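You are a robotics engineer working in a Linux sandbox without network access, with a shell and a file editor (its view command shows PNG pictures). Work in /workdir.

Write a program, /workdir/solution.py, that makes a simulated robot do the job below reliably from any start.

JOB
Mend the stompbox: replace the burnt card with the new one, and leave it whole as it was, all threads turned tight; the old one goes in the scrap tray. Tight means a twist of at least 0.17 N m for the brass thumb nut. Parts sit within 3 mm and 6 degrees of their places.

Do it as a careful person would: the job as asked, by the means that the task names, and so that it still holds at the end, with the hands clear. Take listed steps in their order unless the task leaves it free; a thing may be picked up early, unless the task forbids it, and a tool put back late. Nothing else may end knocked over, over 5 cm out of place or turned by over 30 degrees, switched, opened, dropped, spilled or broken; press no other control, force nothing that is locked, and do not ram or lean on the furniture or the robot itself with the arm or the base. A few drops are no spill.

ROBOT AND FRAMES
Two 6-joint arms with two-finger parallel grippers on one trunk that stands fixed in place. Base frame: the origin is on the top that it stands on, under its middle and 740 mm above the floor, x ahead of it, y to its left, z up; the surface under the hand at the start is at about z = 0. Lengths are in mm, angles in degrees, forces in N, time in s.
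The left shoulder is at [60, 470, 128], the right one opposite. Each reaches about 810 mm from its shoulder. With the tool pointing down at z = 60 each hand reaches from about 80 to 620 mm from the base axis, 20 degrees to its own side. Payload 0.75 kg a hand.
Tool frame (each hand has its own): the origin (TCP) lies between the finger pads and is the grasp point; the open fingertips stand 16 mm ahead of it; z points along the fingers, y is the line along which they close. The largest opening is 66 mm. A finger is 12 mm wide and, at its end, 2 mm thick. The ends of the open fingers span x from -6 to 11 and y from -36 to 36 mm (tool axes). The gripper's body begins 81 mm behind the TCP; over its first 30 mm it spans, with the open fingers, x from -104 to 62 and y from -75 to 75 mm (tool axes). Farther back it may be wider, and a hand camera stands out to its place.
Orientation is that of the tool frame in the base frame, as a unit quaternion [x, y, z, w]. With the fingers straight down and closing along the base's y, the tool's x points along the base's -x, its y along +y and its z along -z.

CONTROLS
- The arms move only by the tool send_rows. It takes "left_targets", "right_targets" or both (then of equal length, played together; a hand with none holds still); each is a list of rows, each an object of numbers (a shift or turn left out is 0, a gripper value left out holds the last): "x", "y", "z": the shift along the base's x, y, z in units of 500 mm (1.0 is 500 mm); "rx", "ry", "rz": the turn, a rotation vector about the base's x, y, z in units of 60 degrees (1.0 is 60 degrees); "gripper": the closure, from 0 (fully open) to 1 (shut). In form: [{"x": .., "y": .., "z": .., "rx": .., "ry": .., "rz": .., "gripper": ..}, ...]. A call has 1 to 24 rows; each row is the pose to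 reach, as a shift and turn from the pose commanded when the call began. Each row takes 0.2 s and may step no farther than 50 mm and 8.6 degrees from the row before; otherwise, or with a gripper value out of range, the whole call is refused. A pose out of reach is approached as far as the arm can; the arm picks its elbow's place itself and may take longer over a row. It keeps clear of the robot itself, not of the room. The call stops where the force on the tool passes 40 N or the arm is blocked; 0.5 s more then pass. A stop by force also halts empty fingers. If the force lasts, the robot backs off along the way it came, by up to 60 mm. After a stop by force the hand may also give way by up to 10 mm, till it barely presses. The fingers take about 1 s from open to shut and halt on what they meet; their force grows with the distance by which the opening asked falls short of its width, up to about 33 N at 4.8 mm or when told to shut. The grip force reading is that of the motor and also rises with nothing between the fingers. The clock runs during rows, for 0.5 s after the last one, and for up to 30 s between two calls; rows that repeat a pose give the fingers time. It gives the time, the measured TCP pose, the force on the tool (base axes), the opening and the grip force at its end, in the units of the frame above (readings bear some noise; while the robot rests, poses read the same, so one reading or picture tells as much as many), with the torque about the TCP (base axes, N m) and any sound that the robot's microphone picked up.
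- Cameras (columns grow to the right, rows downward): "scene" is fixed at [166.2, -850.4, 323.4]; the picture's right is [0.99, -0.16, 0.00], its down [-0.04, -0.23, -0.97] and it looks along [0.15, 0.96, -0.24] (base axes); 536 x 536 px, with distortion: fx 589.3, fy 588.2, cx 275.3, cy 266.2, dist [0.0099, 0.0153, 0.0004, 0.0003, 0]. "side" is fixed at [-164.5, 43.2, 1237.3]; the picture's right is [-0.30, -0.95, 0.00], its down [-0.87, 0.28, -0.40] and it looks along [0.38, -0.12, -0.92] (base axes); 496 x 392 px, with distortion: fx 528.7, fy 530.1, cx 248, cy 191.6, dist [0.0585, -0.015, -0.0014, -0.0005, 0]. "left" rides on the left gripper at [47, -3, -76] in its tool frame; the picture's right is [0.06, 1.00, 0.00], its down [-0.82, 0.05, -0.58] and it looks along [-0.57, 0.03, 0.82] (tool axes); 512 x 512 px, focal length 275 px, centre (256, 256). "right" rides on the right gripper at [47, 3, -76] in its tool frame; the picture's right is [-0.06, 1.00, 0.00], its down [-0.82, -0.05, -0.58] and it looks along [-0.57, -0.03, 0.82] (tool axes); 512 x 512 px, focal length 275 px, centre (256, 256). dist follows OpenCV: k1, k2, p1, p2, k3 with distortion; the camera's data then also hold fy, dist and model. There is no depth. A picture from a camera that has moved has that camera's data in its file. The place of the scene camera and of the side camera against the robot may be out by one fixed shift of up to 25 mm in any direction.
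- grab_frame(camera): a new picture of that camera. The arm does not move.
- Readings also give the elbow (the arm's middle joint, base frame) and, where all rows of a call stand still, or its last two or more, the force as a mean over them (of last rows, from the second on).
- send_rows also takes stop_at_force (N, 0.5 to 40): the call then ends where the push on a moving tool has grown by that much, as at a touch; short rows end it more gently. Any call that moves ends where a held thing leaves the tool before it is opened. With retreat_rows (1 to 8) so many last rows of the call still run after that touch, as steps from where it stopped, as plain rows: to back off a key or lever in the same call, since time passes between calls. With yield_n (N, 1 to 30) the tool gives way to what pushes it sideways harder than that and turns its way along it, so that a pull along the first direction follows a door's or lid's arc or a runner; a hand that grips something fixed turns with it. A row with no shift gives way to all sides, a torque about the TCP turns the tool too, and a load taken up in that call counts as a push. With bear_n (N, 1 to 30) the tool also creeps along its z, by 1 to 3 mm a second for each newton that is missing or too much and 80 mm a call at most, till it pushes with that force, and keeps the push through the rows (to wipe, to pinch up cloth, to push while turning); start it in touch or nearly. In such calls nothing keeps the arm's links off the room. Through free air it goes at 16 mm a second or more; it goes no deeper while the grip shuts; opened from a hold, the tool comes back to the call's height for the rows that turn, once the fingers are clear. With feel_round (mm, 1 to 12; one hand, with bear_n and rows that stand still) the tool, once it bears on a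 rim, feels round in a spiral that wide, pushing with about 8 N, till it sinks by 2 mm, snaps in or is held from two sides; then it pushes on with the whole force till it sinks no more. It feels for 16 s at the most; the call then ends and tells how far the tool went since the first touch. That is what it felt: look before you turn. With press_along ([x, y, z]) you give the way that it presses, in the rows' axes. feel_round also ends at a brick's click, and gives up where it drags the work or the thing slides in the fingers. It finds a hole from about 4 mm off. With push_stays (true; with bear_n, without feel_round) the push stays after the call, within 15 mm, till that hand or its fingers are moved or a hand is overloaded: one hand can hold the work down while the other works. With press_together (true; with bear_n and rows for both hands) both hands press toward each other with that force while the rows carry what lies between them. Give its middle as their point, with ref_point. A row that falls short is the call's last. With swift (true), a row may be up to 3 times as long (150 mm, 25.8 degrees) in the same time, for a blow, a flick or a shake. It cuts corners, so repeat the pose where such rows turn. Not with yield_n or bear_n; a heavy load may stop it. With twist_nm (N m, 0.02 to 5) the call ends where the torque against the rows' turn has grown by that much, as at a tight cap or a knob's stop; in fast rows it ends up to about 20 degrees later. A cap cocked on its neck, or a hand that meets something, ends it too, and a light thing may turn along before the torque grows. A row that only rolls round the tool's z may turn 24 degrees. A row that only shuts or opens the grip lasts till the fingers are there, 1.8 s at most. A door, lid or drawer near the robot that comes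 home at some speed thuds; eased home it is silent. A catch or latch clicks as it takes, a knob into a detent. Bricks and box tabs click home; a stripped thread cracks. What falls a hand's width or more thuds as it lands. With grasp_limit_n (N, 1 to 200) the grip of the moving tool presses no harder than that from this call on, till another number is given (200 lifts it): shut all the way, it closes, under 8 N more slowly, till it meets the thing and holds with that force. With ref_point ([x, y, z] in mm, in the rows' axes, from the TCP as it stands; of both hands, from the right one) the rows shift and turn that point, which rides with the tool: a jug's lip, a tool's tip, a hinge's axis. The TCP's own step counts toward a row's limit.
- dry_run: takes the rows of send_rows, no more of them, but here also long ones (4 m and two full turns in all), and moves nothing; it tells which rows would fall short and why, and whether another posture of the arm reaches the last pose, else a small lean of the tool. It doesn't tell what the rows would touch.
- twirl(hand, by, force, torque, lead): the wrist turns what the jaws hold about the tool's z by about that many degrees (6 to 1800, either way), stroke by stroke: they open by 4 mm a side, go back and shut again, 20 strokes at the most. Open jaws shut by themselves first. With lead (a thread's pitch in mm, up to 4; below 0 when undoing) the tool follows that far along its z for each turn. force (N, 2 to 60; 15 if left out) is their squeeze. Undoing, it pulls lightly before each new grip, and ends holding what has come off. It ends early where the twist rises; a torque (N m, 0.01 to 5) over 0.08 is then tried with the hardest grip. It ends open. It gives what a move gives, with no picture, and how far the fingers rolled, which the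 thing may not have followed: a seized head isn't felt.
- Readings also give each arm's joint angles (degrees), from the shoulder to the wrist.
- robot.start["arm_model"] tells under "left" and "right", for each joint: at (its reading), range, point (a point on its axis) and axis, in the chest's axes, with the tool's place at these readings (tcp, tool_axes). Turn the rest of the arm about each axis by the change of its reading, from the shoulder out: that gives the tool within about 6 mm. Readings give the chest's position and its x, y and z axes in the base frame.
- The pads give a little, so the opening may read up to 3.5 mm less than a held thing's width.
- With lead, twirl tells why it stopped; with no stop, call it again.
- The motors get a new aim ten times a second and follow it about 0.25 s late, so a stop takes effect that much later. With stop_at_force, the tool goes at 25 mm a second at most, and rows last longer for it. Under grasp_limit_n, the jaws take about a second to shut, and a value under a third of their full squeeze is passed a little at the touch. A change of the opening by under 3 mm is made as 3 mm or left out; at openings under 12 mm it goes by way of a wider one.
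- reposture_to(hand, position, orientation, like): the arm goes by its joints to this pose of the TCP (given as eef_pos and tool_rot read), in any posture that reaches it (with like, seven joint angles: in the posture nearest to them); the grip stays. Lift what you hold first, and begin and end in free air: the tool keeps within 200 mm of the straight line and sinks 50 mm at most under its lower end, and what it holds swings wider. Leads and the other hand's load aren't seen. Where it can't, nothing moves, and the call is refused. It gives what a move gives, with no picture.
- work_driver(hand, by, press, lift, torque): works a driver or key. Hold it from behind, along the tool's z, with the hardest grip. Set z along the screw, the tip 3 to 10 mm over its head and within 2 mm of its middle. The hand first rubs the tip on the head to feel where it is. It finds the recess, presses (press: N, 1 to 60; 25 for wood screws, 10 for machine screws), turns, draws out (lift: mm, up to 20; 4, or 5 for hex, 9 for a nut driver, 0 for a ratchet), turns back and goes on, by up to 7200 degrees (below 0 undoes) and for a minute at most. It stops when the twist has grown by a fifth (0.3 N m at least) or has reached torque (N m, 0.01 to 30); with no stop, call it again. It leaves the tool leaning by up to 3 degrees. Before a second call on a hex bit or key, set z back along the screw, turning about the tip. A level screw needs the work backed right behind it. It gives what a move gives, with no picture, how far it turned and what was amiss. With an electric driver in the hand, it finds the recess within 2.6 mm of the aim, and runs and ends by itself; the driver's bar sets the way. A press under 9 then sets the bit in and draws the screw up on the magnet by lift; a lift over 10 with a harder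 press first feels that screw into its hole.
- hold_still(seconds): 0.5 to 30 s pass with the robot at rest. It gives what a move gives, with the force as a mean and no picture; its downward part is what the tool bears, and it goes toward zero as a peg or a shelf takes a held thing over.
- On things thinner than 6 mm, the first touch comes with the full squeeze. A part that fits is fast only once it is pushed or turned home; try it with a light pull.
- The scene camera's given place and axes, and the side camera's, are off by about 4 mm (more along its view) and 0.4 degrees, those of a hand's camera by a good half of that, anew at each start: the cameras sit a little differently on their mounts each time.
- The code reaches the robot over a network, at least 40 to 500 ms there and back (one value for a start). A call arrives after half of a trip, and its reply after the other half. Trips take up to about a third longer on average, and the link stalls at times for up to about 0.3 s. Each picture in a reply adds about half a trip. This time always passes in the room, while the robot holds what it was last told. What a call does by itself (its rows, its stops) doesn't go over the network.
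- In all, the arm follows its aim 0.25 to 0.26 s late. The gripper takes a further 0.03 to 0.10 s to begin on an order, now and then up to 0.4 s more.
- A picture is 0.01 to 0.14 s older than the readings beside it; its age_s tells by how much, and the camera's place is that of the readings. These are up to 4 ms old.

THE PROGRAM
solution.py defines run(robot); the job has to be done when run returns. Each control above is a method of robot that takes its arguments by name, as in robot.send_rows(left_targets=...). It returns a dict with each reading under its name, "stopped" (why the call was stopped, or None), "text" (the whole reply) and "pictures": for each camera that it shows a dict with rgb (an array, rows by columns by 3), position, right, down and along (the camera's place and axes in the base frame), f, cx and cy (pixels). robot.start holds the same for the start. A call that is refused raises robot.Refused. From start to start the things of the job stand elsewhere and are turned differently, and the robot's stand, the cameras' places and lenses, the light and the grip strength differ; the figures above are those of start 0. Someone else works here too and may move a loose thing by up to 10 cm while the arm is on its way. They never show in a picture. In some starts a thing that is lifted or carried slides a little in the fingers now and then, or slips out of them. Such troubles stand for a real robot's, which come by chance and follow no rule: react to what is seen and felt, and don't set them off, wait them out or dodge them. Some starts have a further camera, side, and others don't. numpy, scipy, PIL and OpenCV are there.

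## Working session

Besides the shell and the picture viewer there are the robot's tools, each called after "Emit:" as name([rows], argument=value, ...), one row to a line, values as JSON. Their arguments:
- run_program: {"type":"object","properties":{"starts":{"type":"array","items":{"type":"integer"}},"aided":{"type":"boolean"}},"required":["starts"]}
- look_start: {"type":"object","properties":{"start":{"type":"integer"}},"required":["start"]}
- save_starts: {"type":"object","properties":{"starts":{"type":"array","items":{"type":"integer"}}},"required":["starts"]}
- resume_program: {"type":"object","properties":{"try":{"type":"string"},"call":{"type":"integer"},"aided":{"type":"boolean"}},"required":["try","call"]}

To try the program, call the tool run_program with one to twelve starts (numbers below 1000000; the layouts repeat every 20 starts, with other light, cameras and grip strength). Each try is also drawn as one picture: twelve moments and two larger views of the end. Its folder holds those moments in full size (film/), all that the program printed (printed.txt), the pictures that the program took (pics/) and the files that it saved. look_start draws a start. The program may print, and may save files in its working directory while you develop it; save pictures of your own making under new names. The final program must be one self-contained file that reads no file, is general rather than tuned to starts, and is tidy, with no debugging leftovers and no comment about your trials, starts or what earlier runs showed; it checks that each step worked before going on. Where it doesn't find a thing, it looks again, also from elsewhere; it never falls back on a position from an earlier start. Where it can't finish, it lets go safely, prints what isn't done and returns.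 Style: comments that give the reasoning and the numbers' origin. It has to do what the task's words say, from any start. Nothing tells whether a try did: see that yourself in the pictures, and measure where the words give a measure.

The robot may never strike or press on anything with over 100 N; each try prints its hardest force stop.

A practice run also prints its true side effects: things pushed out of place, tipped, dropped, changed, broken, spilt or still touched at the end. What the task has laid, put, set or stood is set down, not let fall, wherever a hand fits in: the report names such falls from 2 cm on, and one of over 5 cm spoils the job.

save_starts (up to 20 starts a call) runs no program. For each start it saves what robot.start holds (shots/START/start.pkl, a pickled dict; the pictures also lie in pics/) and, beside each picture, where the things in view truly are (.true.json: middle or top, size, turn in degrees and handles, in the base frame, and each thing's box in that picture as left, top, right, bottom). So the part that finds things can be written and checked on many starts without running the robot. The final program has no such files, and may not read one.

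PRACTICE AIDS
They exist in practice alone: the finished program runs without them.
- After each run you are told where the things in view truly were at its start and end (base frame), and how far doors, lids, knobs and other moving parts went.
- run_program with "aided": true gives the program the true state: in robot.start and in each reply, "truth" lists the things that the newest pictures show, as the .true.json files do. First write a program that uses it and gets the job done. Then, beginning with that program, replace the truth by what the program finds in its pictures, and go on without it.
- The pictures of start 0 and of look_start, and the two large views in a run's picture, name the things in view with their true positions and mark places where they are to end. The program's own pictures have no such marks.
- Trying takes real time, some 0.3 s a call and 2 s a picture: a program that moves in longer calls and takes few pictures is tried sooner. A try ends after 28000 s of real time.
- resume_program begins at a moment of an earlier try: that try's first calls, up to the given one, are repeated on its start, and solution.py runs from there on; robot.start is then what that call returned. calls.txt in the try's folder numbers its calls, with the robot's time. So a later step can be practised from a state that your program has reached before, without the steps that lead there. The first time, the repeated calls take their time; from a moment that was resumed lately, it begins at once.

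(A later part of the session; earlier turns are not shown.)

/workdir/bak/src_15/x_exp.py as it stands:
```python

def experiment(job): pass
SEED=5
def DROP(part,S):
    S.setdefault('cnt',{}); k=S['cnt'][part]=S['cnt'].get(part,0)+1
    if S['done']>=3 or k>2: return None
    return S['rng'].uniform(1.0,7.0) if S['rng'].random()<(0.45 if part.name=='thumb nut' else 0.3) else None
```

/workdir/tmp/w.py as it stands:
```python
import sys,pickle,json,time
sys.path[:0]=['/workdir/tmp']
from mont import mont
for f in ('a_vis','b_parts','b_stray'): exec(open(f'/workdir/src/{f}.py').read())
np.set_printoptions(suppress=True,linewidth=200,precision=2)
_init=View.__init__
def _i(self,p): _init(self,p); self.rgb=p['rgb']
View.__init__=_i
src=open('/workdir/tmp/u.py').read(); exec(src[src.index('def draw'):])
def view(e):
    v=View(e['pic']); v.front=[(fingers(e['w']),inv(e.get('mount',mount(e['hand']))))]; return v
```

```bash
cd /workdir && cat src/e_mend.py src/x_exp.py src/z_dev.py
```

```text
# ---------------------------------------------------------------- the job

class Job(Bench):
    def take_from_box(self, hand, part):
        part.pose = self.box.pose @ self.seats[part]
        hand.hold(part, part.grips[0][2])
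        self.fitted.remove(part)
        self.rebuild()

    def leave_on_box(self, hand, opening):
        self.fitted.append(hand.part)
        self.rebuild()
        hand.relax()
        hand.release(opening)

    def check_pinch(self, hand, nut):
        if not hand.spans(25):
            self.fitted.remove(nut)
            self.rebuild()
            nut.pose, nut.astray = self.box.pose @ self.seats[nut], True
            raise Setback("the thumb nut isn't between the fingers")

    def pinch(self, hand, nut):
        """Shut the fingers on a nut that ought to be on its stud."""
        hand.set_opening(0)
        self.check_pinch(hand, nut)

    def strokes(self, hand, nut, angle, heights):
        """Count the strokes on a nut, one for each height, and wind the open hand back to this angle before each.

        A hand that is off the nut's axis drags the box round, and more so with each stroke. The tool is then
        pulled aside by more than the 3 mm that friction explains, and has to be lined up again.
        """
        centred, start = inv(self.box.pose) @ hand.tool(), hand.read
        for stroke, height in enumerate(heights):
            if norm(between(start, hand.read)[:2]) > 3.5:
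                say('RECENTRE', between(start, hand.read)[:2])  #D
                hand.set_opening(66)
                hand.align(self.box, centred, 1.1)
            hand.wind(angle, 36, height)
            start = hand.read
            yield stroke
            self.check_pinch(hand, nut)

    # ------------------------------------------------------------ taking apart

    def take_off_nut(self, nut):
        if nut not in self.fitted:
            return
        seat = self.seats[nut]
        hand, tool = self.plan_grip(self.on_nut(24.5 + 3 * nut.loose), [self.box.pose @ seat])
        self.reach_for(hand, self.box, seat @ tool, 36)
        hand.align(self.box, seat @ tool, 1.1)
        # The thread is 6 turns long, and a stroke makes 300 of the wrist's 350 degrees.
        for _ in self.strokes(hand, nut, 150, hand.read[2, 3] + 0.4 * np.arange(0 if nut.loose else 8)):
            self.pinch(hand, nut)
            hand.roll(-300)
            rep(hand, '   stroke')  #D
        # A nut that has fallen back on its stud is just lifted off, but only once, in case the thread has caught.
        nut.loose = not nut.loose
        nut.reshape(NUT_TOP)
        self.take_from_box(hand, nut)
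        hand.grip = inv(hand.tool()) @ raised(nut.pose, 6)
        start = hand.tool()
        hand.go(raised(start, 12), step=4)
        if hand.tool()[2, 3] < start[2, 3] + 4:
            nut.loose = False
            self.leave_on_box(hand, 36)
            raise Setback('the thumb nut is still on its thread')
        self.park(hand)

    def take_off_cover(self):
        if self.cover not in self.fitted:
            return
        seat = self.box.pose @ SEAT
        place = self.free_place(self.nearest(seat), self.cover, seat)
        hand, tool = self.plan_grip(self.across(self.cover), [seat, place])
        self.reach_for(hand, self.box, SEAT @ tool, 66)
        self.take_from_box(hand, self.cover)
        # The holes leave the studs after 12 mm; the walls then pass the card with 5 mm to spare.
        hand.go(raised(hand.tool(), 15), step=5)
        hand.go(self.box.pose @ raised(SEAT, 60) @ inv(hand.grip), step=10)
        self.set_down(hand, place)

    def pull_card(self, hand):
        """A straight pull would lift the box; rocking the card about its connector frees it at about 20 degrees."""
        start, hinge, hand.heard = hand.tool(), self.box.pose @ pose((0, 33, 12)), ''
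        for angle in (*range(4, 33, 4), 20, 8):
            hand.bear([hand.reading(hinge @ pose(turn=(-angle, 0, 0)) @ inv(hinge) @ start)], -5)
            rep(hand, '   pry %d' % angle)  #D
            if 'pop' in hand.heard:
                hand.go(raised(start, 15), step=5)
                return
            if not hand.spans(17.7):
                break
        self.leave_on_box(hand, 34)
        hand.go(raised(start, 15), step=5)
        raise Setback("the burnt card didn't come out of its socket")

    def is_scrapped(self, hand):
        """Measure the tray, and tell whether the burnt card is in it."""
        hand.travel(pose((*self.tray.pose[:2, 3], 170)) @ DOWN, 66)
        if not (hand.sight(self.tray, 45) or self.look_round(hand, self.tray)):
            raise Setback('the scrap tray is nowhere in sight')
        if self.burnt in self.fitted:
            return False
        hand.sight(self.burnt, 45, hand.view)
        return self.in_tray(self.burnt)

    def scrap_card(self):
        card = self.burnt
        source = self.box.pose @ SEAT if card in self.fitted else card.pose
        hand, tool = self.plan_grip(self.across(card), [source, pose(self.tray.pose[:3, 3], yaw_of(source))])
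        # The held card would hide the tray, so that is measured first.
        if self.is_scrapped(hand):
            return
        if card in self.fitted:
            self.reach_for(hand, self.box, SEAT @ tool, 34)
            self.take_from_box(hand, card)
            self.pull_card(hand)
        else:
            self.pick(hand, card, tool)
        places = [self.tray.pose @ pose((0, 0, 4), yaw) for yaw in (0, 180)]
        place = min(places, key=lambda T: abs(wrap(yaw_of(T) - yaw_of(source))) + abs(hand.roll_at(T @ tool)))
        self.set_down(hand, place)
        if not self.is_scrapped(hand):
            raise Setback("the burnt card isn't inside the tray")

    # ------------------------------------------------------------ putting together

    def insert(self, part, tools, hover, rim, play):
        """Fetch the part and start it in its seat. Gives the hand, and how far the part has sunk past the rim.

        A held part hides most of the box, so the empty hand measures the box first, from the very same pose.
        """
        seat = self.seats[part]
        hand, tool = self.plan_grip(tools, [self.box.pose @ seat] + [part.pose] * bool(part.period))
        self.approach(hand, self.box, seat @ tool, 66)
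        hand.align(self.box, raised(seat @ tool, hover), 3.0)
        if part in self.nuts:
            # The cover has play on the studs, so the stud itself is measured too.
            box, sideways = hand.in_view(self.box), (1, 1, 0.01, 0.01, 0.01, 0.01)
            stud = hand.view.fit(STUD, box @ seat, sideways, (4, 3, 2), (0, 0, 0), [(COVER, box @ SEAT)])
            say('   stud', stud.share, stud.count, (inv(box @ seat) @ stud.T)[:2, 3])  #D
            seat = inv(box) @ stud.T if stud.share > 0.6 else seat
            turns = [pose(part.pose[:3, 3], yaw_of(self.box.pose) + yaw) for yaw in (0, 60, -60)]
            part.pose = min(turns, key=lambda T: max(abs(hand.roll_at(T @ tool)), 150))
        self.pick(hand, part, tool)
        hand.look()
        self.carry(hand, self.box.pose @ raised(seat, hover))
        try:
            hand.align(self.box, raised(seat, hover), 2.0)
        except Setback:
            if hand.part:
                self.look_round(hand, self.box)
            raise
        hand.heard = ''
        return hand, hand.seek(self.box, seat, rim, play)

    def fit_card(self):
        hand, _ = self.insert(self.card, self.across(self.card), hover=50, rim=7, play=0.6)
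        say('sunk %.1f' % _)  #D
        # A plug goes home under 6 to 30 N; the push grows only until it is heard to.
        for force in range(8, 33, 4):
            if 'snap' not in hand.heard:
                hand.check_grip()
                hand.bear([hand.read], force)
                rep(hand, '   bear %d' % force); say('   offset', hand.offset(self.box, SEAT))  #D
        if 'snap' not in hand.heard:
            raise Setback("the new card didn't snap into its socket")
        self.leave_on_box(hand, 34)

    def fit_cover(self):
        self.take_off_cover()
        hand, sunk = self.insert(self.cover, self.across(self.cover), hover=58, rim=12, play=1.0)
        say('sunk %.1f' % sunk)  #D
        if sunk < 9.5:
            raise Setback("the cover didn't go all the way down")
        self.leave_on_box(hand, 66)

    def fit_nut(self, nut):
        self.take_off_nut(nut)
        hand, _ = self.insert(nut, self.on_nut(20), hover=30, rim=10, play=0.6)
        # The nut may have slid in the fingers, but the strokes have to turn about its axis.
        on_axis = hand.grip @ pose((0, 0, 20), yaw_of(inv(hand.grip) @ DOWN)) @ DOWN
        say('sunk %.1f' % _, 'off axis', between(np.eye(4), on_axis))  #D
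        # The nut has 6 mm to go down. At this height the fingertips stay 7 mm over the cover.
        height = (hand.tool() @ on_axis)[2, 3] - 2.5
        nut.loose = False
        self.leave_on_box(hand, 36)
        if norm(between(np.eye(4), on_axis)[[0, 1, 3, 4]]) > 2:
            hand.go(hand.tool() @ on_axis, within=1.0)
        # Seven quick strokes stop 60 degrees short of the thread's end, as a stop at speed would come 20 degrees late.
        for stroke in self.strokes(hand, nut, -150, [height] * 11):
            if stroke < 7:
                self.spin_on(hand, nut, stroke)
            elif self.tighten(hand, nut):
                hand.set_opening(36)
                return
        raise Setback("the thumb nut doesn't come tight")

    def spin_on(self, hand, nut, stroke):
        """A quick stroke. The first two press a little, so that the thread takes."""
        self.pinch(hand, nut)
        if stroke < 2:
            hand.lean_on(3)
        free = hand.roll(300, twist_nm=0.15)
        rep(hand, '   stroke', ('brass thumb nut', 'stompbox'))  #D
        if stroke < 2 and free:
            hand.lean_on(-3)
        if not free and stroke < 5:
            raise Setback('the thumb nut binds before it is down')

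    def tighten(self, hand, nut):
        """A slow stroke, in steps of 3 degrees; each adds 0.04 N m once the nut is down. Tells whether it is tight.

        Stopping when three readings average 0.27 N m over the wrist's friction leaves about 0.31: well over the 0.17
        asked, even without the thread's drag of 0.06. Ten that average 0.2 will do if the pads or the box slip first.
        """
        friction, twists = [], []
        for _ in range(9):
            hand.roll(3)
            friction.append(hand.twist())
        self.pinch(hand, nut)
        while hand.sense * hand.joints[5] < 155 and hand.spans(25):
            hand.roll(3)
            twists.append(hand.twist() - np.mean(friction[1:]))
            if sum(twists[-3:]) > 3 * 0.27 or sum(twists[-10:]) > 10 * 0.2:
                say('tight', np.array(friction), len(twists), np.array(twists[-10:])); rep(hand, 'tight', ('brass thumb nut', 'stompbox'))  #D
                return True
        return False

    # ------------------------------------------------------------ the whole

    def free(self, hand):
        if hand.part is not None:
            hand.go(raised(hand.tool(), 15), step=5)
            self.park(hand)
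        elif hand.tool()[2, 3] < 100:
            # Fingers that have shut on nothing may stand beside what they lost, and would push it by opening.
            if hand.width < 1.5:
                hand.go(raised(hand.tool(), 25), step=5)
            hand.set_opening(min(hand.width + 14, 66))

    def attempt(self, step):
        """After a setback, free the hands, stand any stray part on the bench, and begin the step again.

        A part that lies upside down takes three rounds to right, and may slip again, so there are ten.
        """
        for setbacks in range(10):
            try:
                if setbacks:
                    for hand in self.hands:
                        self.free(hand)
                    for part in self.seats:
                        if part.astray:
                            self.rescue(part)
                step()
                return True
            except (Setback, self.robot.Refused) as why:
                print(f'Setback: {why}.')
                say('SETBACK', why)  #D
        return False

    def withdraw(self):
        """Leave the hands empty and clear. A part that finds no free place is lowered on to whatever is under it."""
        for hand in self.hands:
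            with suppress(Setback, self.robot.Refused):
                self.free(hand)
            with suppress(Setback, self.robot.Refused):
                if hand.part is not None:
                    hand.lower(hand.tool()[2, 3])
                    hand.relax()
                    hand.release(min(hand.width + 16, 66))
            with suppress(Setback, self.robot.Refused):
                self.rest(hand)

    def run(self):
        first, second = self.nuts
        steps = [('find the box, the new card and the tray', self.find_things),
                 ('take off the first nut', lambda: self.take_off_nut(first)),
                 ('take off the second nut', lambda: self.take_off_nut(second)),
                 ('take off the cover', self.take_off_cover),
                 ('put the burnt card in the tray', self.scrap_card),
                 ('plug in the new card', self.fit_card),
                 ('put the cover back', self.fit_cover),
                 ('tighten the first nut', lambda: self.fit_nut(first)),
                 ('tighten the second nut', lambda: self.fit_nut(second)),
                 ('see that the burnt card is still in the tray', self.scrap_card)]
        try:
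            while steps and self.attempt(steps[0][1]):
                mark(steps[0][0])  #D
                steps.pop(0)
        finally:
            self.withdraw()
            print('Not done: ' + '; '.join(name for name, _ in steps) + '.' if steps else 'The stompbox is mended.')
        experiment(self)  #D


def run(robot):
    Job(robot).run()

def experiment(job): pass
SEED=0
def DROP(part,S): return None


import pickle, os, time, traceback
np.set_printoptions(suppress=True,linewidth=220,precision=2)
LOG=[]; JL=[]; OUT=open('log.txt','w'); ROBOT=[None]
def say(*a): print(ROBOT[0].k-1,*a,file=OUT,flush=True)
def mark(t): say('=====',t,'t=%.0f'%ROBOT[0].t())
def keep(hand,picture):
    LOG.append(dict(tag='%d'%(ROBOT[0].k-1),hand=hand.side,pic=picture,w=hand.width,mount=hand.mount,tool=hand.tool(),fits=[],truth=ROBOT[0].calls[ROBOT[0].k-1][2].get('truth')))
def drawn(thing,fit,prior,frame,hand=None):
    LOG[-1]['fits'].append((thing.name,fit.T,fit.share,getattr(fit,'dbg',None),prior))
    if hand is None: say('  #%d held'%(len(LOG)-1),thing.name,'%.2f'%fit.share,fit.count,'moved',between(frame@prior,frame@fit.T),'at',(frame@fit.T)[:3,3],'sd',fit.spread)
    else:
        W=hand.tool()@hand.mount@fit.T; d=between(np.eye(4),inv(prior)@fit.T)
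        say('  #%d %s saw'%(len(LOG)-1,hand.side[0]),thing.name,'%.2f'%fit.share,fit.count,'at',W[:3,3],'%.1f'%yaw_of(W),'moved',d[[0,1,2,5]],'lean',hand.lean[:2],'spare %.0f'%hand.spare(hand.read))
def rep(H,tag,names=()):
    r=H.reply; s=H.side
    say(tag,r['stopped'] or '',H.read[:3,3],'f',r[s+'_ft_force'],'tq %.2f'%(np.array(r[s+'_torque'])@H.read[:3,2]),'w',H.width,r[s+'_finger_force'],'q6 %.1f'%H.joints[5],'lag %.2f'%(H.solve(H.aim,H.joints)-H.joints)[5],{k:v for k,v in r.items() if not k.startswith(('left_','right_','chest','left joints','right joints','stops so')) and k not in('t','text','stopped','truth','pictures')} or '',' '.join('%s %d,%d,%d/%d/%d'%(t['name'][:9],*t['centre'],t['yaw'],t['tilt']) for t in r.get('truth',[]) if t['name'] in names and 'centre' in t))
class Rec:
    def __init__(self,robot,replay=None,upto=0):
        self.robot=robot; self.Refused=robot.Refused
        self.calls=[('start',{},robot.start)]
        if replay: self.calls=pickle.load(open('/workdir/runs/%s/calls.pkl'%replay,'rb'))[:upto+1]
        self.start=self.calls[0][2]; self.k=1
    def t(self): return max(c[2].get('t',0) for c in self.calls[:self.k])
    def __getattr__(self,name):
        def call(**kw):
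            if self.k<len(self.calls):
                n,a,r=self.calls[self.k]; self.k+=1
                assert n==name,(self.k-1,n,name)
                return r
            r=getattr(self.robot,name)(**kw)
            self.calls.append((name,kw,r)); self.k+=1
            if 'heard' in r: say('HEARD',r['heard'])
            return r
        return call
_run=run
def run(robot):
    ROBOT[0]=Rec(robot,*REPLAY); t0=time.process_time()
    try: _run(ROBOT[0])
    except Exception: say(traceback.format_exc()); print(traceback.format_exc()[-600:])
    finally:
        mark('end cpu %.0f'%(time.process_time()-t0))
        pickle.dump(JL,open('jl.pkl','wb')); pickle.dump(LOG,open('log.pkl','wb')); pickle.dump(ROBOT[0].calls,open('calls.pkl','wb'))

# artificial drops: DROP(part, nth hold) -> bool
STATE=dict(n=0,t=None,rng=None,done=0)
_hold,_send=Hand.hold,Arm.send
def hold(self,part,width):
    _hold(self,part,width); STATE['n']+=1
    if STATE['rng'] is None: STATE['rng']=np.random.default_rng(int(abs(ROBOT[0].start['left_eef_pos'][0]*977+ROBOT[0].start['pictures']['left']['rgb'].mean()*1000))+SEED)
    STATE['t']=DROP(part,STATE); STATE['z']=self.read[2,3]; STATE['t0']=None
def send(self,aims,grips=(),**o):
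    if STATE['t'] is not None and getattr(self,'part',None) is not None and not grips:
        if STATE['t0'] is None and aims[-1][2,3]>self.aim[2,3]+10: STATE['t0']=ROBOT[0].t()
        if STATE['t0'] is not None and self.read[2,3]>STATE['z']-100:
            k=max(3,int((STATE['t0']+STATE['t']-ROBOT[0].t()-0.3)/0.2))
            if k<len(aims)+2:
                k=min(k,len(aims)-1); STATE['t']=None; STATE['done']+=1
                _send(self,aims[:k+2],{k:min(self.width+10,66)}); say('DROPPED',self.part.name,'from',(self.tool()@self.grip)[:3,3])
                _send(self,[self.aim],{0:0}); self.settle(); return False
    return _send(self,aims,grips,**o)
Hand.hold,Arm.send=hold,send
def strayed(part,view,T): LOG[-1].setdefault('stray',[]).append((part.name,inv(view.pose)@T))
```

```bash
cd /workdir && grep -v "lower\|stroke\|wind" runs/063_start240/log.txt | sed -n '1,400p' | cut -c1-220 | sed -n '40,190p'
```

```text
87   #15 r saw stompbox 0.96 459 at [237.98 -66.19   1.75] -41.5 moved [-0.49 -0.08 -0.09  0.16] lean [2.1  0.85] spare 120
87    align [ 0.37  1.22 -0.97  0.22 -0.04 -0.01]
92   #16 r saw stompbox 0.94 428 at [237.87 -66.28   1.67] -41.3 moved [-0.17 -0.18  0.02  0.15] lean [2.01 0.85] spare 126
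92    align [-0.1   0.62 -0.25  0.01  0.02 -0.03]
117 hold thumb nut 23.4
118 park tilt 0.5291607751996894 50 left 2.8647896117171877e-08
118 free place thumb nut [350.   0.] -41 worth 771 in box [ 40.34 123.81]
118 carry [(0, 102), (np.int64(5), 102), (np.int64(5), 90), (np.int64(8), 90), (np.int64(8), 66), (np.int64(9), 66), (np.int64(9), 54), (np.int64(10), 54), (np.int64(10), 42)] 11
130   #17 held thumb nut 1.00 36 moved [ 1.01  0.09  0.01  0.    0.03 -0.  ] at [-0.74 -0.02 22.98] sd [0.23 0.2  0.07 0.7  0.7  0.01]
141   #18 r saw thumb nut 0.93 88 at [354.1    3.6    4.34] -41.3 moved [1.15 2.79 2.84 0.  ] lean [1.95 0.84] spare 42
141 ===== take off the second nut t=288
141 free place cover [ 140. -160.] -41 worth 731 in box [ -11.66 -135.02]
141 grip right 0 cost 0
144   #19 r saw stompbox 0.93 577 at [241.95 -65.28   1.79] -42.2 moved [ 2.33  3.44  0.18 -0.88] lean [1.95 0.84] spare 94
147   #20 r saw stompbox 0.96 683 at [240.84 -65.75   2.19] -42.0 moved [-0.54  0.28  0.06  0.24] lean [2.12 1.42] spare 108
147    align [-1.8  -0.63 -0.7  -0.3   0.35  0.06]
151   #21 r saw stompbox 0.95 705 at [240.58 -65.76   2.42] -41.8 moved [-0.24 -0.16  0.23  0.14] lean [2.1  1.44] spare 115
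151    align [-1.44  0.44 -0.57  0.08  0.15  0.07]
155   #22 r saw stompbox 0.95 713 at [240.46 -65.57   2.48] -41.8 moved [-0.24  0.04  0.07 -0.01] lean [2.07 1.43] spare 115
155    align [-1.52  0.14 -0.18 -0.08  0.21 -0.29]
160   #23 r saw stompbox 0.95 679 at [240.67 -65.72   2.39] -41.8 moved [ 0.22  0.04 -0.09  0.02] lean [2.04 1.45] spare 115
160    align [-0.98 -0.69 -0.76 -0.31  0.03  0.02]
165 hold cover 51.4
167 carry [(0, 120), (np.int64(6), 120), (np.int64(6), 108), (np.int64(14), 108), (np.int64(14), 96), (np.int64(16), 96), (np.int64(16), 60)] 18
171 SHORT stopped in row 6 (right hand): the held thing left the tool; the commanded pose is now the measured one {}
172 settled  [ 163.5 -129.9  110.5] f [0.9, 0.1, -0.4] tq -0.03 w 0.0 16.1 q6 -63.9 lag 0.04  
173 SETBACK the cover slipped out of the fingers
175   #24 r saw stompbox 0.82 270 at [239.14 -66.13  -0.59] -42.6 moved [-0.81 -1.31 -2.99 -0.78] lean [2.09 1.44] spare 163
175   #24 coarse cover 0.39 [ 119.16 -193.23   30.46] tilt 166
177   #25 r saw stompbox 0.81 192 at [240.4  -65.95   4.7 ] -42.0 moved [ 1.22 -2.34  4.01  0.61] lean [1.86 0.71] spare 261
181   #27 close cover 0.30 [ 113.78 -184.76   26.57] tilt 174 (np.float64(0.9536082474226805), 185)
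181   stray at [ 113.71 -186.04   40.68] tilt 178 room 74 reach 289
181   truth  [  93.94 -193.68  160.96] f [-0.1, -1.5, 1.0] tq 0.06 w 66.1 0.1 q6 85.2 lag 0.18  
181 any grip cost 278 52 tilt 50 against 130 squeeze 0
185   #28 follow 0.15 [-8.7  -7.67  0.79]
185    exact (array([-6.08, -6.54, -8.9 , -0.83,  0.12,  1.31]), (np.float64(0.9003831417624522), 235))
190 SETBACK the right hand met something on its way
195   #29 coarse cover 0.44 [ 109.04 -187.71   34.19] tilt 100
197   #30 r saw stompbox 0.78 168 at [238.49 -66.46   3.03] -41.7 moved [0.12 0.33 0.42 0.32] lean [2.5  1.06] spare 257
201   #32 close cover 0.34 [ 109.62 -185.25   28.01] tilt 173 (np.float64(0.9789473684210527), 186)
201   stray at [ 109.62 -184.86   40.68] tilt 178 room 75 reach 290
201   truth  [  82.64 -187.3   164.55] f [0.4, -0.7, -0.6] tq -0.04 w 66.1 0.2 q6 87.7 lag 0.09  
201 any grip cost 283 52 tilt 50 against 130 squeeze 0
205   #33 follow 0.26 [-9.6 -7.3  3.3]
205    exact (array([-6.21, -6.72, -8.82, -0.65,  0.03,  1.38]), (np.float64(0.8984375), 230))
210 SETBACK the right hand met something on its way
215   #34 coarse cover 0.38 [ 106.69 -193.72   82.81] tilt 79
221   #37 close cover 0.44 [ 105.45 -181.17   21.86] tilt 176 (np.float64(0.9487179487179487), 148)
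221   stray at [ 105.33 -180.8    37.09] tilt 176 room 75 reach 293
221   truth  [  82.2  -193.89  212.57] f [0.0, 2.6, 0.9] tq 0.06 w 66.1 0.0 q6 87.8 lag -0.08  
221 any grip cost 322 52 tilt 50 against 130 squeeze 0
225   #38 follow 0.27 [-9.37 -8.03  0.77]
225    exact False
240 hold cover 4.2
240 SETBACK the cover isn't between the fingers
245   #39 coarse cover 0.37 [  86.13 -178.79   49.9 ] tilt 104
251   #42 close cover 0.33 [  86.4  -170.01   27.97] tilt 178 (np.float64(0.9886363636363636), 174)
251   stray at [  82.89 -170.69   39.06] tilt 171 room 81 reach 300
251   truth  [  60.82 -178.7   180.2 ] f [0.6, 1.6, 0.2] tq -0.04 w 65.8 0.1 q6 91.8 lag -0.01  
251 any grip cost 302 52 tilt 50 against 130 squeeze 9
255   #43 follow 0.25 [-8.78 -7.72  0.58]
255    exact (array([-3.67, -9.24, -5.26, -6.83,  5.93,  0.92]), (np.float64(0.7228915662650602), 180))
264 hold cover 2.4
264 SETBACK the cover isn't between the fingers
269   #44 coarse cover 0.33 [  66.89 -191.47   74.54] tilt 90
275   #47 close cover 0.41 [  69.3  -182.57   26.78] tilt 170 (np.float64(0.975609756097561), 160)
275   stray at [  66.94 -183.7    39.56] tilt 172 room 101 reach 286
275   truth  [  42.53 -191.92  204.97] f [1.2, 1.0, 1.0] tq -0.06 w 65.8 0.1 q6 95.6 lag 0.15  
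275 any grip cost 297 52 tilt 50 against 130 squeeze 8
280   #48 follow 0.26 [-9.7  -7.99  1.03]
280    exact (array([-5.12, -6.1 , -6.93, -7.16,  7.74,  1.76]), (np.float64(0.8734693877551021), 214))
290 hold cover 2.4
290 SETBACK the cover isn't between the fingers
295   #49 coarse cover 0.38 [  51.   -198.17   39.05] tilt 164
301   #52 close cover 0.30 [  53.85 -192.81   30.51] tilt 179 (np.float64(0.9565217391304348), 176)
301   stray at [  52.1  -193.61   41.73] tilt 178 room 124 reach 277
301   truth  [  25.41 -198.84  169.53] f [-0.6, 1.0, 0.3] tq -0.02 w 65.8 0.2 q6 99.3 lag 0.11  
301 any grip cost 273 52 tilt 51 against 130 squeeze 0
306   #53 follow 0.11 [-4.1  -2.41  2.09]
306    exact False
315 SETBACK the right hand met something on its way
321   #54 coarse cover 0.40 [  41.75 -187.87   32.92] tilt 168
327   #57 close cover 0.27 [  40.15 -183.83   28.58] tilt 179 (np.float64(1.0), 164)
327   stray at [  39.   -182.85   41.92] tilt 179 room 127 reach 288
327   truth  [  17.12 -189.03  162.66] f [0.0, 1.7, 1.2] tq -0.08 w 65.8 0.2 q6 100.8 lag 0.13  
327 any grip cost 268 52 tilt 51 against 130 squeeze 0
332   #58 follow -0.05 [-9.52 -4.01  8.19]
332    exact False
332 SETBACK the cover isn't where it was seen
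337   #59 coarse cover 0.36 [  38.5  -188.55   39.26] tilt 159
343   #62 close cover 0.26 [  39.71 -183.44   28.97] tilt 178 (np.float64(0.9627659574468085), 181)
343   stray at [  38.24 -184.61   41.87] tilt 178 room 129 reach 286
343   truth  [  14.72 -188.28  169.26] f [-0.2, -0.3, -0.5] tq -0.04 w 65.8 0.1 q6 101.4 lag 0.11  
343 any grip cost 272 52 tilt 51 against 130 squeeze 0
348   #63 follow 0.24 [-9.68 -6.47  3.41]
348    exact False
359 SHORT stopped in row 5 (right hand): the force on the tool passed its limit at 41 N (the readings are from after the stop); the commanded pose is now the measured one {}
360 settled  [  46.2 -180.4   32.6] f [2.6, -0.4, 1.8] tq 0.13 w 65.5 0.0 q6 -151.6 lag -0.41  
362 hold cover 2.4
362 SETBACK the cover isn't between the fingers
368   #64 coarse cover 0.36 [  15.2  -160.85   35.29] tilt 107
374   #67 close cover 0.33 [  17.04 -159.01   26.12] tilt 170 (np.float64(1.0), 183)
374   stray at [  15.55 -160.25   42.16] tilt 178 room 132 reach 313
374   truth  [ -10.31 -161.13  165.91] f [-0.2, -1.8, -1.4] tq 0.00 w 65.8 0.1 q6 104.5 lag 0.22  
374 any grip cost 284 52 tilt 50 against 130 squeeze 0
379   #68 follow 0.20 [-7.51 -6.15 -3.57]
379    exact (array([ -3.61, -10.58, -10.06,  -1.6 ,  -0.38,   0.43]), (np.float64(0.8217391304347826), 189))
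388 hold cover 51.8
390   #69 held cover 0.77 81 moved [-3.4  -0.02  2.08 -0.01  1.11  0.55] at [-53.98  -1.32  35.83] sd [0.32 1.45 2.67 0.39 2.13 1.21]
390 park tilt 128.19117718193274 50 left 78.19117927111799
390 free place cover [  60. -190.] 33 worth 825 in box [ -51.89 -211.03]
390 carry [(0, 54), (np.int64(2), 54), (np.int64(2), 66), (np.int64(6), 66), (np.int64(6), 78), (np.int64(9), 78), (np.int64(9), 90), (np.int64(11), 90), (np.int64(11), 102), (np.int64(14), 102), (np.int64(14), 114), (np
411   #70 held cover 0.74 78 moved [-0.21  0.2   0.16 -0.36  0.53 -0.08] at [-54.18  -1.12  35.99] sd [0.25 0.89 1.21 0.25 0.97 0.74]
423 HEARD thud
424   #71 NOT FOUND cover 30 None
424 SETBACK the cover doesn't stand where it was set down
425 ===== end cpu 112 t=1005
```

```bash
cd /workdir && cat src/a_vis.py; cat tmp/dbg.py tmp/vs.py tmp/sum.sh
```

```text
"""Mend the stompbox: two thumb nuts and the cover off, the burnt card into the tray, the new one in, all back on.

The arms are soft, and their readings are millimetres and degrees from the truth, while the seats leave under a
millimetre of play. So each hand measures what it works on with its own camera, by fitting the thing's outline to the
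picture, and finds the last millimetre by touch. The fixed cameras are too far off to help.

Each step checks its result by sight, grip width, sound or torque. If it has failed, the hands are freed, any part that
has slipped or been moved is searched for and stood on the bench, and the step begins again.
"""
from contextlib import suppress
from itertools import product

import cv2
import numpy as np
from numpy.linalg import norm
from scipy.ndimage import maximum_filter1d
from scipy.spatial.transform import Rotation


class Setback(Exception):
    """A step didn't work. The hands are cleared, and it is begun again."""


# ---------------------------------------------------------------- poses (4 x 4; mm and degrees)

def pose(xyz=(0, 0, 0), yaw=0.0, turn=None):
    """A pose from a place and either a yaw or a rotation vector."""
    T = np.eye(4)
    T[:3, :3] = Rotation.from_rotvec((0, 0, yaw) if turn is None else turn, degrees=True).as_matrix()
    T[:3, 3] = xyz
    return T


def inv(T):
    out = np.eye(4)
    out[:3, :3] = T[:3, :3].T
    out[:3, 3] = -T[:3, :3].T @ T[:3, 3]
    return out


def apply(T, points):
    return np.asarray(points, float) @ T[:3, :3].T + T[:3, 3]


def between(A, B):
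    """The shift and the turn (a rotation vector), both in base axes, that lead from pose A to pose B."""
    return np.r_[B[:3, 3] - A[:3, 3], Rotation.from_matrix(B[:3, :3] @ A[:3, :3].T).as_rotvec(degrees=True)]


def moved_by(T, change):
    out = pose(turn=change[3:]) @ T
    out[:3, 3] = T[:3, 3] + change[:3]
    return out


def turned(T, turn):
    return moved_by(T, np.r_[0, 0, 0, turn])


def raised(T, by):
    return pose((0, 0, by)) @ T


def yaw_of(T):
    return np.degrees(np.arctan2(T[1, 0] - T[0, 1], T[0, 0] + T[1, 1]))


def righting(T):
    """The turn that brings the z axis of T upright."""
    axis = np.cross(T[:3, 2], [0, 0, 1])
    return np.degrees(np.arctan2(norm(axis), T[2, 2])) * axis / (norm(axis) + 1e-9)


def levelled(T, about=(0, 0, 0)):
    """T, turned upright about one of its own points."""
    T = T @ pose(about)
    return turned(T, righting(T)) @ pose(np.negative(about))


def wrap(angle, period=360.0):
    return (angle + period / 2) % period - period / 2


DOWN = pose(turn=(0, 180, 0))

# ---------------------------------------------------------------- shapes

# Typical colours of the parts in the hands' pictures. Shiny faces mirror the room, so their colour is unknown.
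COLOURS = {
    'table': (125, 121, 107), 'orange': (175, 88, 43), 'black': (36, 33, 30), 'brass': (135, 100, 36),
    'green': (47, 85, 47), 'white': (205, 202, 180), 'wood': (182, 150, 100), 'pale': (150, 143, 130),
    'yellow': (195, 153, 55), 'blue': (42, 66, 105), 'cream': (200, 185, 145), 'plate': (108, 104, 98),
    'tarnish': (102, 88, 48), 'burnt': (60, 48, 33), 'singed': (128, 117, 91),
    'glint': (245, 220, 125), 'bore': (26, 18, 8), 'unknown': (0, 0, 0),
}
NAMES = list(COLOURS)
UNKNOWN = NAMES.index('unknown')


def shade_free(rgb):
    """Log colour as two hue axes and a brightness axis; the last counts little, as shadows change it."""
    axes = np.array([[0.71, -0.71, 0.0], [0.41, 0.41, -0.82], [0.2, 0.2, 0.2]], np.float32)
    return np.log(np.asarray(rgb, np.float32) + 12.0) @ axes.T


PALETTE = shade_free([COLOURS[name] for name in NAMES])


class Solid:
    """A convex body between two level outlines (counter-clockwise), with its faces and edges.

    Its outline is searched for no farther off than scope (mm), so that it isn't mixed up with a like neighbour.
    """

    def __init__(self, low, high, colour, scope=np.inf):
        low, high = np.asarray(low, float), np.asarray(high, float)
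        self.low, self.high, n = low, high, len(low)
        ring, after = np.arange(n), (np.arange(n) + 1) % n
        normals = np.vstack([np.cross(low[after] - low, high - low),
                             np.cross(high[1] - high[0], high[2] - high[1]),
                             -np.cross(low[1] - low[0], low[2] - low[1])])
        self.normals = normals / norm(normals, axis=1, keepdims=True)
        self.offsets = np.sum(self.normals * np.vstack([low, high[:1], low[:1]]), axis=1)
        self.starts = np.vstack([high, low, low])
        self.ends = np.vstack([high[after], low[after], high])
        self.faces = np.c_[np.tile(ring, 3), np.r_[np.full(n, n), np.full(n, n + 1), (ring - 1) % n]]
        self.middle = np.vstack([low, high]).mean(axis=0)
        self.radius = norm(np.vstack([low, high]) - self.middle, axis=1).max()
        self.colour = NAMES.index(colour)
        self.scope = scope


def block(x, y, long, wide, z0, z1, colour, scope=np.inf, bevel=0.0):
    """A block whose top is smaller than its foot by bevel on every side."""
    corners = np.array([[-1, -1, 0], [1, -1, 0], [1, 1, 0], [-1, 1, 0]])
    half = np.array([long / 2, wide / 2, 0])
    return Solid(corners * half + [x, y, z0], corners * (half - bevel) + [x, y, z1], colour, scope)


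def drum(x, y, r0, r1, z0, z1, colour, scope=np.inf):
    """A round body, as a prism of 20 sides that lie as much inside the circle as outside it."""
    a = np.radians(np.arange(0, 360, 18))
    ring = 1.006 * np.c_[np.cos(a), np.sin(a), 0 * a]
    return Solid(r0 * ring + [x, y, z0], r1 * ring + [x, y, z1], colour, scope)


def placed(shape, T, scope=np.inf):
    return [Solid(apply(T, solid.low), apply(T, solid.high), NAMES[solid.colour], min(solid.scope, scope))
            for solid in shape]


def cast(shape, eyes, rays, depth, colour):
    """Lower depth and set colour wherever a ray meets a solid of the shape sooner."""
    eyes = np.broadcast_to(eyes, rays.shape)
    length2 = np.sum(rays * rays, axis=1)
    for solid in shape:
        to = solid.middle - eyes
        near = np.flatnonzero(np.sum(to * to, axis=1) - np.sum(rays * to, axis=1) ** 2 / length2 < solid.radius ** 2)
        if len(near):
            slope = rays[near] @ solid.normals.T
            slope[np.abs(slope) < 1e-9] = 1e-9
            t = (solid.offsets - eyes[near] @ solid.normals.T) / slope
            enter = np.where(slope < 0, t, 0).max(axis=1)
            hit = (enter < np.where(slope >= 0, t, 1e6).min(axis=1)) & (enter < depth[near])
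            depth[near[hit]], colour[near[hit]] = enter[hit], solid.colour


def swatches(shape, counts):
    """Spots of the shape as seen from above, so many of each colour; 'table' spots lie within 12 mm round it."""
    corners = np.vstack([solid.starts for solid in shape])
    spots = np.random.default_rng(0).uniform(corners.min(axis=0) - 12, corners.max(axis=0) + 12, (8000, 3))
    spots[:, 2] = 200
    depth, colour = np.full(len(spots), 1e6), np.zeros(len(spots), int)
    cast(shape, spots, np.tile([0.0, 0.0, -1.0], (len(spots), 1)), depth, colour)
    spots[:, 2] = np.where(depth < 1e6, 200 - depth, corners[:, 2].max() / 2)
    return {name: spots[colour == NAMES.index(name)][:count] for name, count in counts.items()}


# ---------------------------------------------------------------- fitting a shape to a picture

class Fit:
    """A fitted pose, the share and number of outline points that found their edge, and the pose's spread."""

    def __init__(self, T, share=0.0, count=0, spread=(np.inf,) * 6):
        self.T, self.share, self.count, self.spread = T, share, count, np.array(spread)


class View:
    """A picture of a hand's camera. All poses given to it are in the camera's frame.

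    front lists what the hand brings into the picture (its fingers and its part), as pairs of shape and pose.
    read is the camera's own pose as given, and pose the same as its hand has corrected it.
    """

    def __init__(self, picture):
        self.f, self.centre = picture['f'], np.array([picture['cx'], picture['cy']]) - 0.5
        self.size = np.array(picture['rgb'].shape[1::-1])
        self.smooth = cv2.GaussianBlur(picture['rgb'].astype(np.float32), (0, 0), 0.6)
        self.logs, self.likes = shade_free(cv2.GaussianBlur(self.smooth, (0, 0), 1.2)), {}
        self.read = pose(picture['position'])
        u, _, vt = np.linalg.svd(np.array([picture['right'], picture['down'], picture['along']]).T)
        self.read[:3, :3] = u @ vt
        self.pose, self.front = self.read, []

    def scene(self, things):
        return [(thing.shape, inv(self.pose) @ thing.pose) for thing in things]

    def pixels(self, points):
        return points[..., :2] / np.maximum(points[..., 2:], 1e-3) * self.f + self.centre

    def within(self, pixels, margin):
        return np.all((pixels > margin) & (pixels < self.size - 1 - margin), axis=-1)

    def sample(self, pixels):
        x, y = np.moveaxis(pixels.astype(np.float32), -1, 0)
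        return cv2.remap(self.smooth, x, y, cv2.INTER_LINEAR, borderMode=cv2.BORDER_REPLICATE)

    def cast(self, pixels, scene):
        """Depth and colour of the nearest solid of the scene at each pixel."""
        rays = np.c_[(pixels - self.centre) / self.f, np.ones(len(pixels))]
        depth, colour = np.full(len(pixels), 1e6), np.zeros(len(pixels), int)
        for shape, T in scene:
            cast(shape, inv(T)[:3, 3], rays @ T[:3, :3], depth, colour)
        return depth, colour

    def clear(self):
        """For each pixel, whether the hand leaves it free; the picture's border counts as hidden."""
        x, y = np.meshgrid(np.arange(4, self.size[0], 8), np.arange(4, self.size[1], 8))
        free = (self.cast(np.c_[x.ravel(), y.ravel()], self.front)[0] > 1e5).reshape(x.shape)
        free = cv2.resize(free.astype(np.float32), tuple(map(int, self.size))) > 0.8
        free[[0, -1]] = free[:, [0, -1]] = False
        return free

    def likeness(self, name):
        """For each pixel, how like that colour it is, from 0 to 1."""
        if name not in self.likes:
            # The light's cast changes a hue by about 0.05 and a shadow the brightness by up to 0.4;
            # a sheen pales a colour by up to a third of its distance from the table's grey.
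            colour = PALETTE[NAMES.index(name)]
            a, b = (colour - PALETTE[0])[:2]
            vivid = np.hypot(a, b)
            axes = np.array([[a, b, 0], [-b, a, 0], [0, 0, vivid]]) / vivid
            spread = [0.12 + 0.25 * vivid, 0.11, dict(white=0.22, cream=0.22, burnt=0.22, black=0.3).get(name, 0.45)]
            apart = norm((self.logs - colour) @ axes.T / spread, axis=2)
            self.likes[name] = np.clip(2 - apart, 0, 1)
            if name == 'brass':
                self.likes[name] = np.maximum(self.likes[name], self.likeness('glint'))
        return self.likes[name]

    def search(self, spots, T, radius, turn, step):
        """Scores and poses, best first, at which the picture shows the spots' colours, shifting in T's plane.

        The first colour is the part's own: 'table' and 'black' spots may show any other. Bare table scores below 0.
        """
        free, own = self.clear(), self.likeness(next(iter(spots)))
        votes = {name: np.dstack([0.15 - own if name in ('table', 'black') else self.likeness(name) - 0.45,
                                  np.ones_like(own)]) * free[..., None] for name in spots}
        size = max(norm(points[:, :2], axis=1).max() for points in spots.values())
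        shifts = np.mgrid[-radius:radius + 0.1:step, -radius:radius + 0.1:step, 0:1].reshape(3, -1).T @ T[:3, :3].T
        if radius > size:
            shifts = shifts[self.within(self.pixels(T[:3, 3] + shifts), 0)]
        yaws = np.linspace(-turn, turn, 1 + 2 * int(np.ceil(np.radians(turn) * size / step / 1.3)))
        sums = np.zeros((len(yaws), len(shifts), 2))
        for total, yaw in zip(sums, yaws):
            for name, points in spots.items():
                at = self.pixels((apply(T @ pose(yaw=yaw), points) + shifts[:, None]).astype(np.float32))
                at = np.clip(np.rint(at), 0, self.size - 1).astype(int)
                total += votes[name][at[..., 1], at[..., 0]].sum(axis=1)
        found, best = [], sums[..., 0].max(axis=0)
        while len(found) < 3 and best.max(initial=0) > 0:
            k = best.argmax()
            j = sums[:, k, 0].argmax()
            # The score is the mean over the spots in sight, reckoned as half of them at least.
            score = best[k] / max(sums[j, k, 1], sum(map(len, spots.values())) / 2)
            found.append((score, pose(shifts[k]) @ T @ pose(yaw=yaws[j])))
            best[norm(shifts - shifts[k], axis=1) < size] = 0
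        return found

    def outline(self, shape, T, others, reach):
        """Points 3 px apart on the shape's visible outlines, the normal at each and the colour step across it."""
        eye = inv(T)[:3, 3]
        points, along, middles = [np.zeros((0, 3))], [np.zeros((0, 3))], [np.zeros((0, 3))]
        for solid in shape:
            scale = self.f / norm(solid.middle - eye)
            if solid.colour == UNKNOWN or solid.scope * scale < max(reach - 2, 2.5):
                continue
            facing = solid.normals @ eye > solid.offsets
            rim = facing[solid.faces[:, 0]] != facing[solid.faces[:, 1]]
            a, b = solid.starts[rim], solid.ends[rim]
            length = norm(b - a, axis=1)
            count = np.floor(length * scale / 3 + 0.7).astype(int)
            edge = np.repeat(np.arange(len(a)), count)
            share = (np.arange(len(edge)) - np.repeat(np.cumsum(count) - count, count) + 0.5) / count[edge]
            points.append(a[edge] + share[:, None] * (b - a)[edge])
            along.append((b - a)[edge] / length[edge, None])
            middles.append(np.tile(solid.middle, (len(edge), 1)))
        points, along, middles = np.vstack(points), np.vstack(along), np.vstack(middles)
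        seen = apply(T, points)
        at = self.pixels(seen)
        tangent = self.pixels(apply(T, points + 0.1 * along)) - at
        normal = tangent[:, ::-1] * [1, -1] / (norm(tangent, axis=1, keepdims=True) + 1e-9)
        normal *= np.sign(np.sum(normal * (at - self.pixels(apply(T, middles))), axis=1))[:, None]
        keep = self.within(at, 4) & (seen[:, 2] > 20)
        points, seen, at, normal = points[keep], seen[keep], at[keep], normal[keep]
        # Only a plain step counts: one colour for some 1.5 px on either side, and nothing in front.
        probes = np.vstack([at + s * normal for s in (-0.05, -1.2, 0.3, 1.8)])
        depth, colour = (v.reshape(4, -1) for v in self.cast(probes, [(shape, T), *others, *self.front]))
        step = PALETTE[colour[2]] - PALETTE[colour[0]]
        keep = ((np.minimum(depth[0], depth[2]) > seen[:, 2] - 1.5) & (colour[0] == colour[1])
                & (colour[2] == colour[3]) & np.all(colour != UNKNOWN, axis=0) & (norm(step, axis=1) > 0.12))
        return points[keep], normal[keep], step[keep]

    def edges(self, at, normal, step, reach):
        """How far along its normal each expected edge is found, and how clearly (1: as expected)."""
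        s = np.arange(-reach - 2.0, reach + 2.1, 0.5)
        tangent = normal[:, ::-1] * [1, -1]
        line = at[:, None] + s[None, :, None] * normal[:, None]
        rgb = sum(self.sample(line + k * tangent[:, None]) for k in (-1, 0, 1)) / 3
        logs = shade_free(rgb)
        size = norm(step, axis=1)[:, None]
        change = logs[:, 7:-1] - logs[:, 1:-7]
        match = np.einsum('nsk,nk->ns', change, step) / size
        astray = np.sqrt(np.maximum(np.sum(change ** 2, axis=2) - match ** 2, 0))
        clear = (match - 0.6 * astray) / size
        s = s[4:-4]
        best = np.argmax(np.minimum(clear, 0.6 + 0.2 * clear) * (1 - 0.4 * (s / reach) ** 2), axis=1)
        rows = np.arange(len(at))
        # The log picks the edge but shifts it to the dark side; the mean place of the plain change doesn't.
        window = np.clip(best[:, None] + 4 + np.arange(-4, 5), 0, rgb.shape[1] - 1)
        local = rgb[rows[:, None], window]
        rise = np.maximum(np.einsum('nsk,nk->ns', np.diff(local, axis=1), local[:, -1] - local[:, 0]), 0) ** 2
        return s[best] + rise @ (np.arange(8) * 0.5 - 1.75) / (rise.sum(axis=1) + 1e-9), clear[rows, best]

    def fit(self, shape, T, slack, reaches, pivot, others=()):
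        """Move the shape from T till its outlines lie on the picture's edges, searched within each reach (px).

        slack is how far T may be out (mm along and degrees about the shape's axes, at pivot).
        """
        start, moved = T @ pose(pivot), np.zeros(6)
        prior = np.diag(1 / np.square(np.array(slack, float)))
        result = Fit(T)
        for reach in reaches:
            points, normal, step = self.outline(shape, T, others, reach)
            if len(points) < 12:
                result = Fit(T)
                continue
            at = self.pixels(apply(T, points))
            offset, clear = self.edges(at, normal, step, reach)
            found = at + offset[:, None] * normal
            trust = np.clip((clear - 0.12) / 0.3, 0, 1)
            for scale in np.geomspace(reach / 2, max(reach / 8, 0.4), 5):
                seen = apply(T, points)
                miss = np.sum((found - self.pixels(seen)) * normal, axis=1)
                pull = np.c_[normal, -np.sum(normal * seen[:, :2], axis=1) / seen[:, 2]] * self.f / seen[:, 2:]
                pull = pull @ start[:3, :3]
                lever = (seen - apply(T, pivot)) @ start[:3, :3]
                J = np.c_[pull, np.radians(np.cross(lever, pull))]
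                # Neighbours share their errors, so a point counts as 1.5 px of noise.
                weight = trust / (1 + (miss / scale) ** 2) ** 2 / 1.5 ** 2
                H = J.T @ (J * weight[:, None]) + prior
                moved += np.linalg.solve(H, J.T @ (weight * miss) - prior @ moved)
                T = start @ pose(moved[:3], turn=moved[3:]) @ pose(-np.asarray(pivot, float))
            good = (clear > 0.2) & (np.abs(miss) < 1.0)
            result = Fit(T, good.mean(), int(good.sum()), np.sqrt(np.diag(np.linalg.inv(H))))
            result.dbg = (points, normal, found, trust, miss, good)  #D
        return result
"""rp(run, method, nth): replay a run offline with the solution of that run until the nth call of a Bench method; gives (job,args)."""
import sys,os,pickle,numpy as np
def rp(run,method,nth=1,after=0,src=None):
    os.makedirs('/tmp/rp',exist_ok=True); os.chdir('/tmp/rp')
    G={'__name__':'sol'}; exec(open(src or '/workdir/runs/%s/solution.py'%run).read(),G)
    class Refused(Exception): pass
    class Stop(BaseException): pass
    class Dummy:
        start=None
    Dummy.Refused=Refused
    R=G['Rec'](Dummy(),run,10**6); G['ROBOT'][0]=R; got=[]; cls=G['Job']; orig=getattr(cls,method); cnt=[0]
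    def hook(self,*a,**k):
        if R.k>after:
            cnt[0]+=1
            if cnt[0]==nth: got.append((self,a)); raise Stop
        return orig(self,*a,**k)
    setattr(cls,method,hook); cls.withdraw=lambda self:None
    try: G['_run'](R)
    except Stop: pass
    setattr(cls,method,orig)
    return G,got[0][0],got[0][1]
from w import *
SH={'thumb nut':NUT_WHOLE,'cover':COVER,'new card':NEW_CARD,'burnt card':BURNT_CARD}
ims=[]; sz=int(sys.argv[3]) if len(sys.argv)>3 else 300
for run,ks in eval(sys.argv[1]):
    L=pickle.load(open('/workdir/runs/%s/log.pkl'%run,'rb'))
    for k in ks:
        e=L[k]; v=view(e); im=v.rgb[...,::-1].copy()
        for j,(n,T) in enumerate(e.get('stray',[])):
            eye=inv(T)[:3,3]
            for s in SH[n]:
                fc=s.normals@eye>s.offsets; m=fc[s.faces[:,0]]|fc[s.faces[:,1]]
                if len(s.low)==20: m&=np.arange(60)<40
                for a,b in zip(s.starts[m],s.ends[m]):
                    p,q=[tuple(np.rint(np.clip(v.pixels(apply(T,x)),-3e3,3e3)*8).astype(int)) for x in (a,b)]; cv2.line(im,p,q,[(255,255,0),(0,255,0)][j%2],1,cv2.LINE_AA,3)
        im=cv2.resize(im,(sz,sz),interpolation=cv2.INTER_AREA); cv2.putText(im,'%d'%k,(3,15),0,0.5,(0,255,255),1); ims.append(im)
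show(ims,int(sys.argv[2]))
#!/bin/bash
# one line per run, and the setbacks
for d in /workdir/runs/$1*; do
  echo "== $(basename $d) $(tail -1 $d/log.txt | cut -c1-60) pecks $(grep -c peck $d/log.txt) | $(grep 'rim felt' $d/log.txt | awk '{printf "%s/%s ",$5,$7}')| sunk $(grep ' sunk' $d/log.txt | awk '{printf "%s ",$3}')| $(tail -1 $d/printed.txt | cut -c1-70)"
  grep "SETBACK\|SHORT\|LOST\|Error\|RECENTRE" $d/log.txt | cut -c1-170 | head -${2:-6}
done
```

```bash
cd /workdir/tmp && python vs.py "[('063_start240',[27,28,33,38,43,48,53,58,63,68,69,70])]" 4 384
```

```text
(no output)
```

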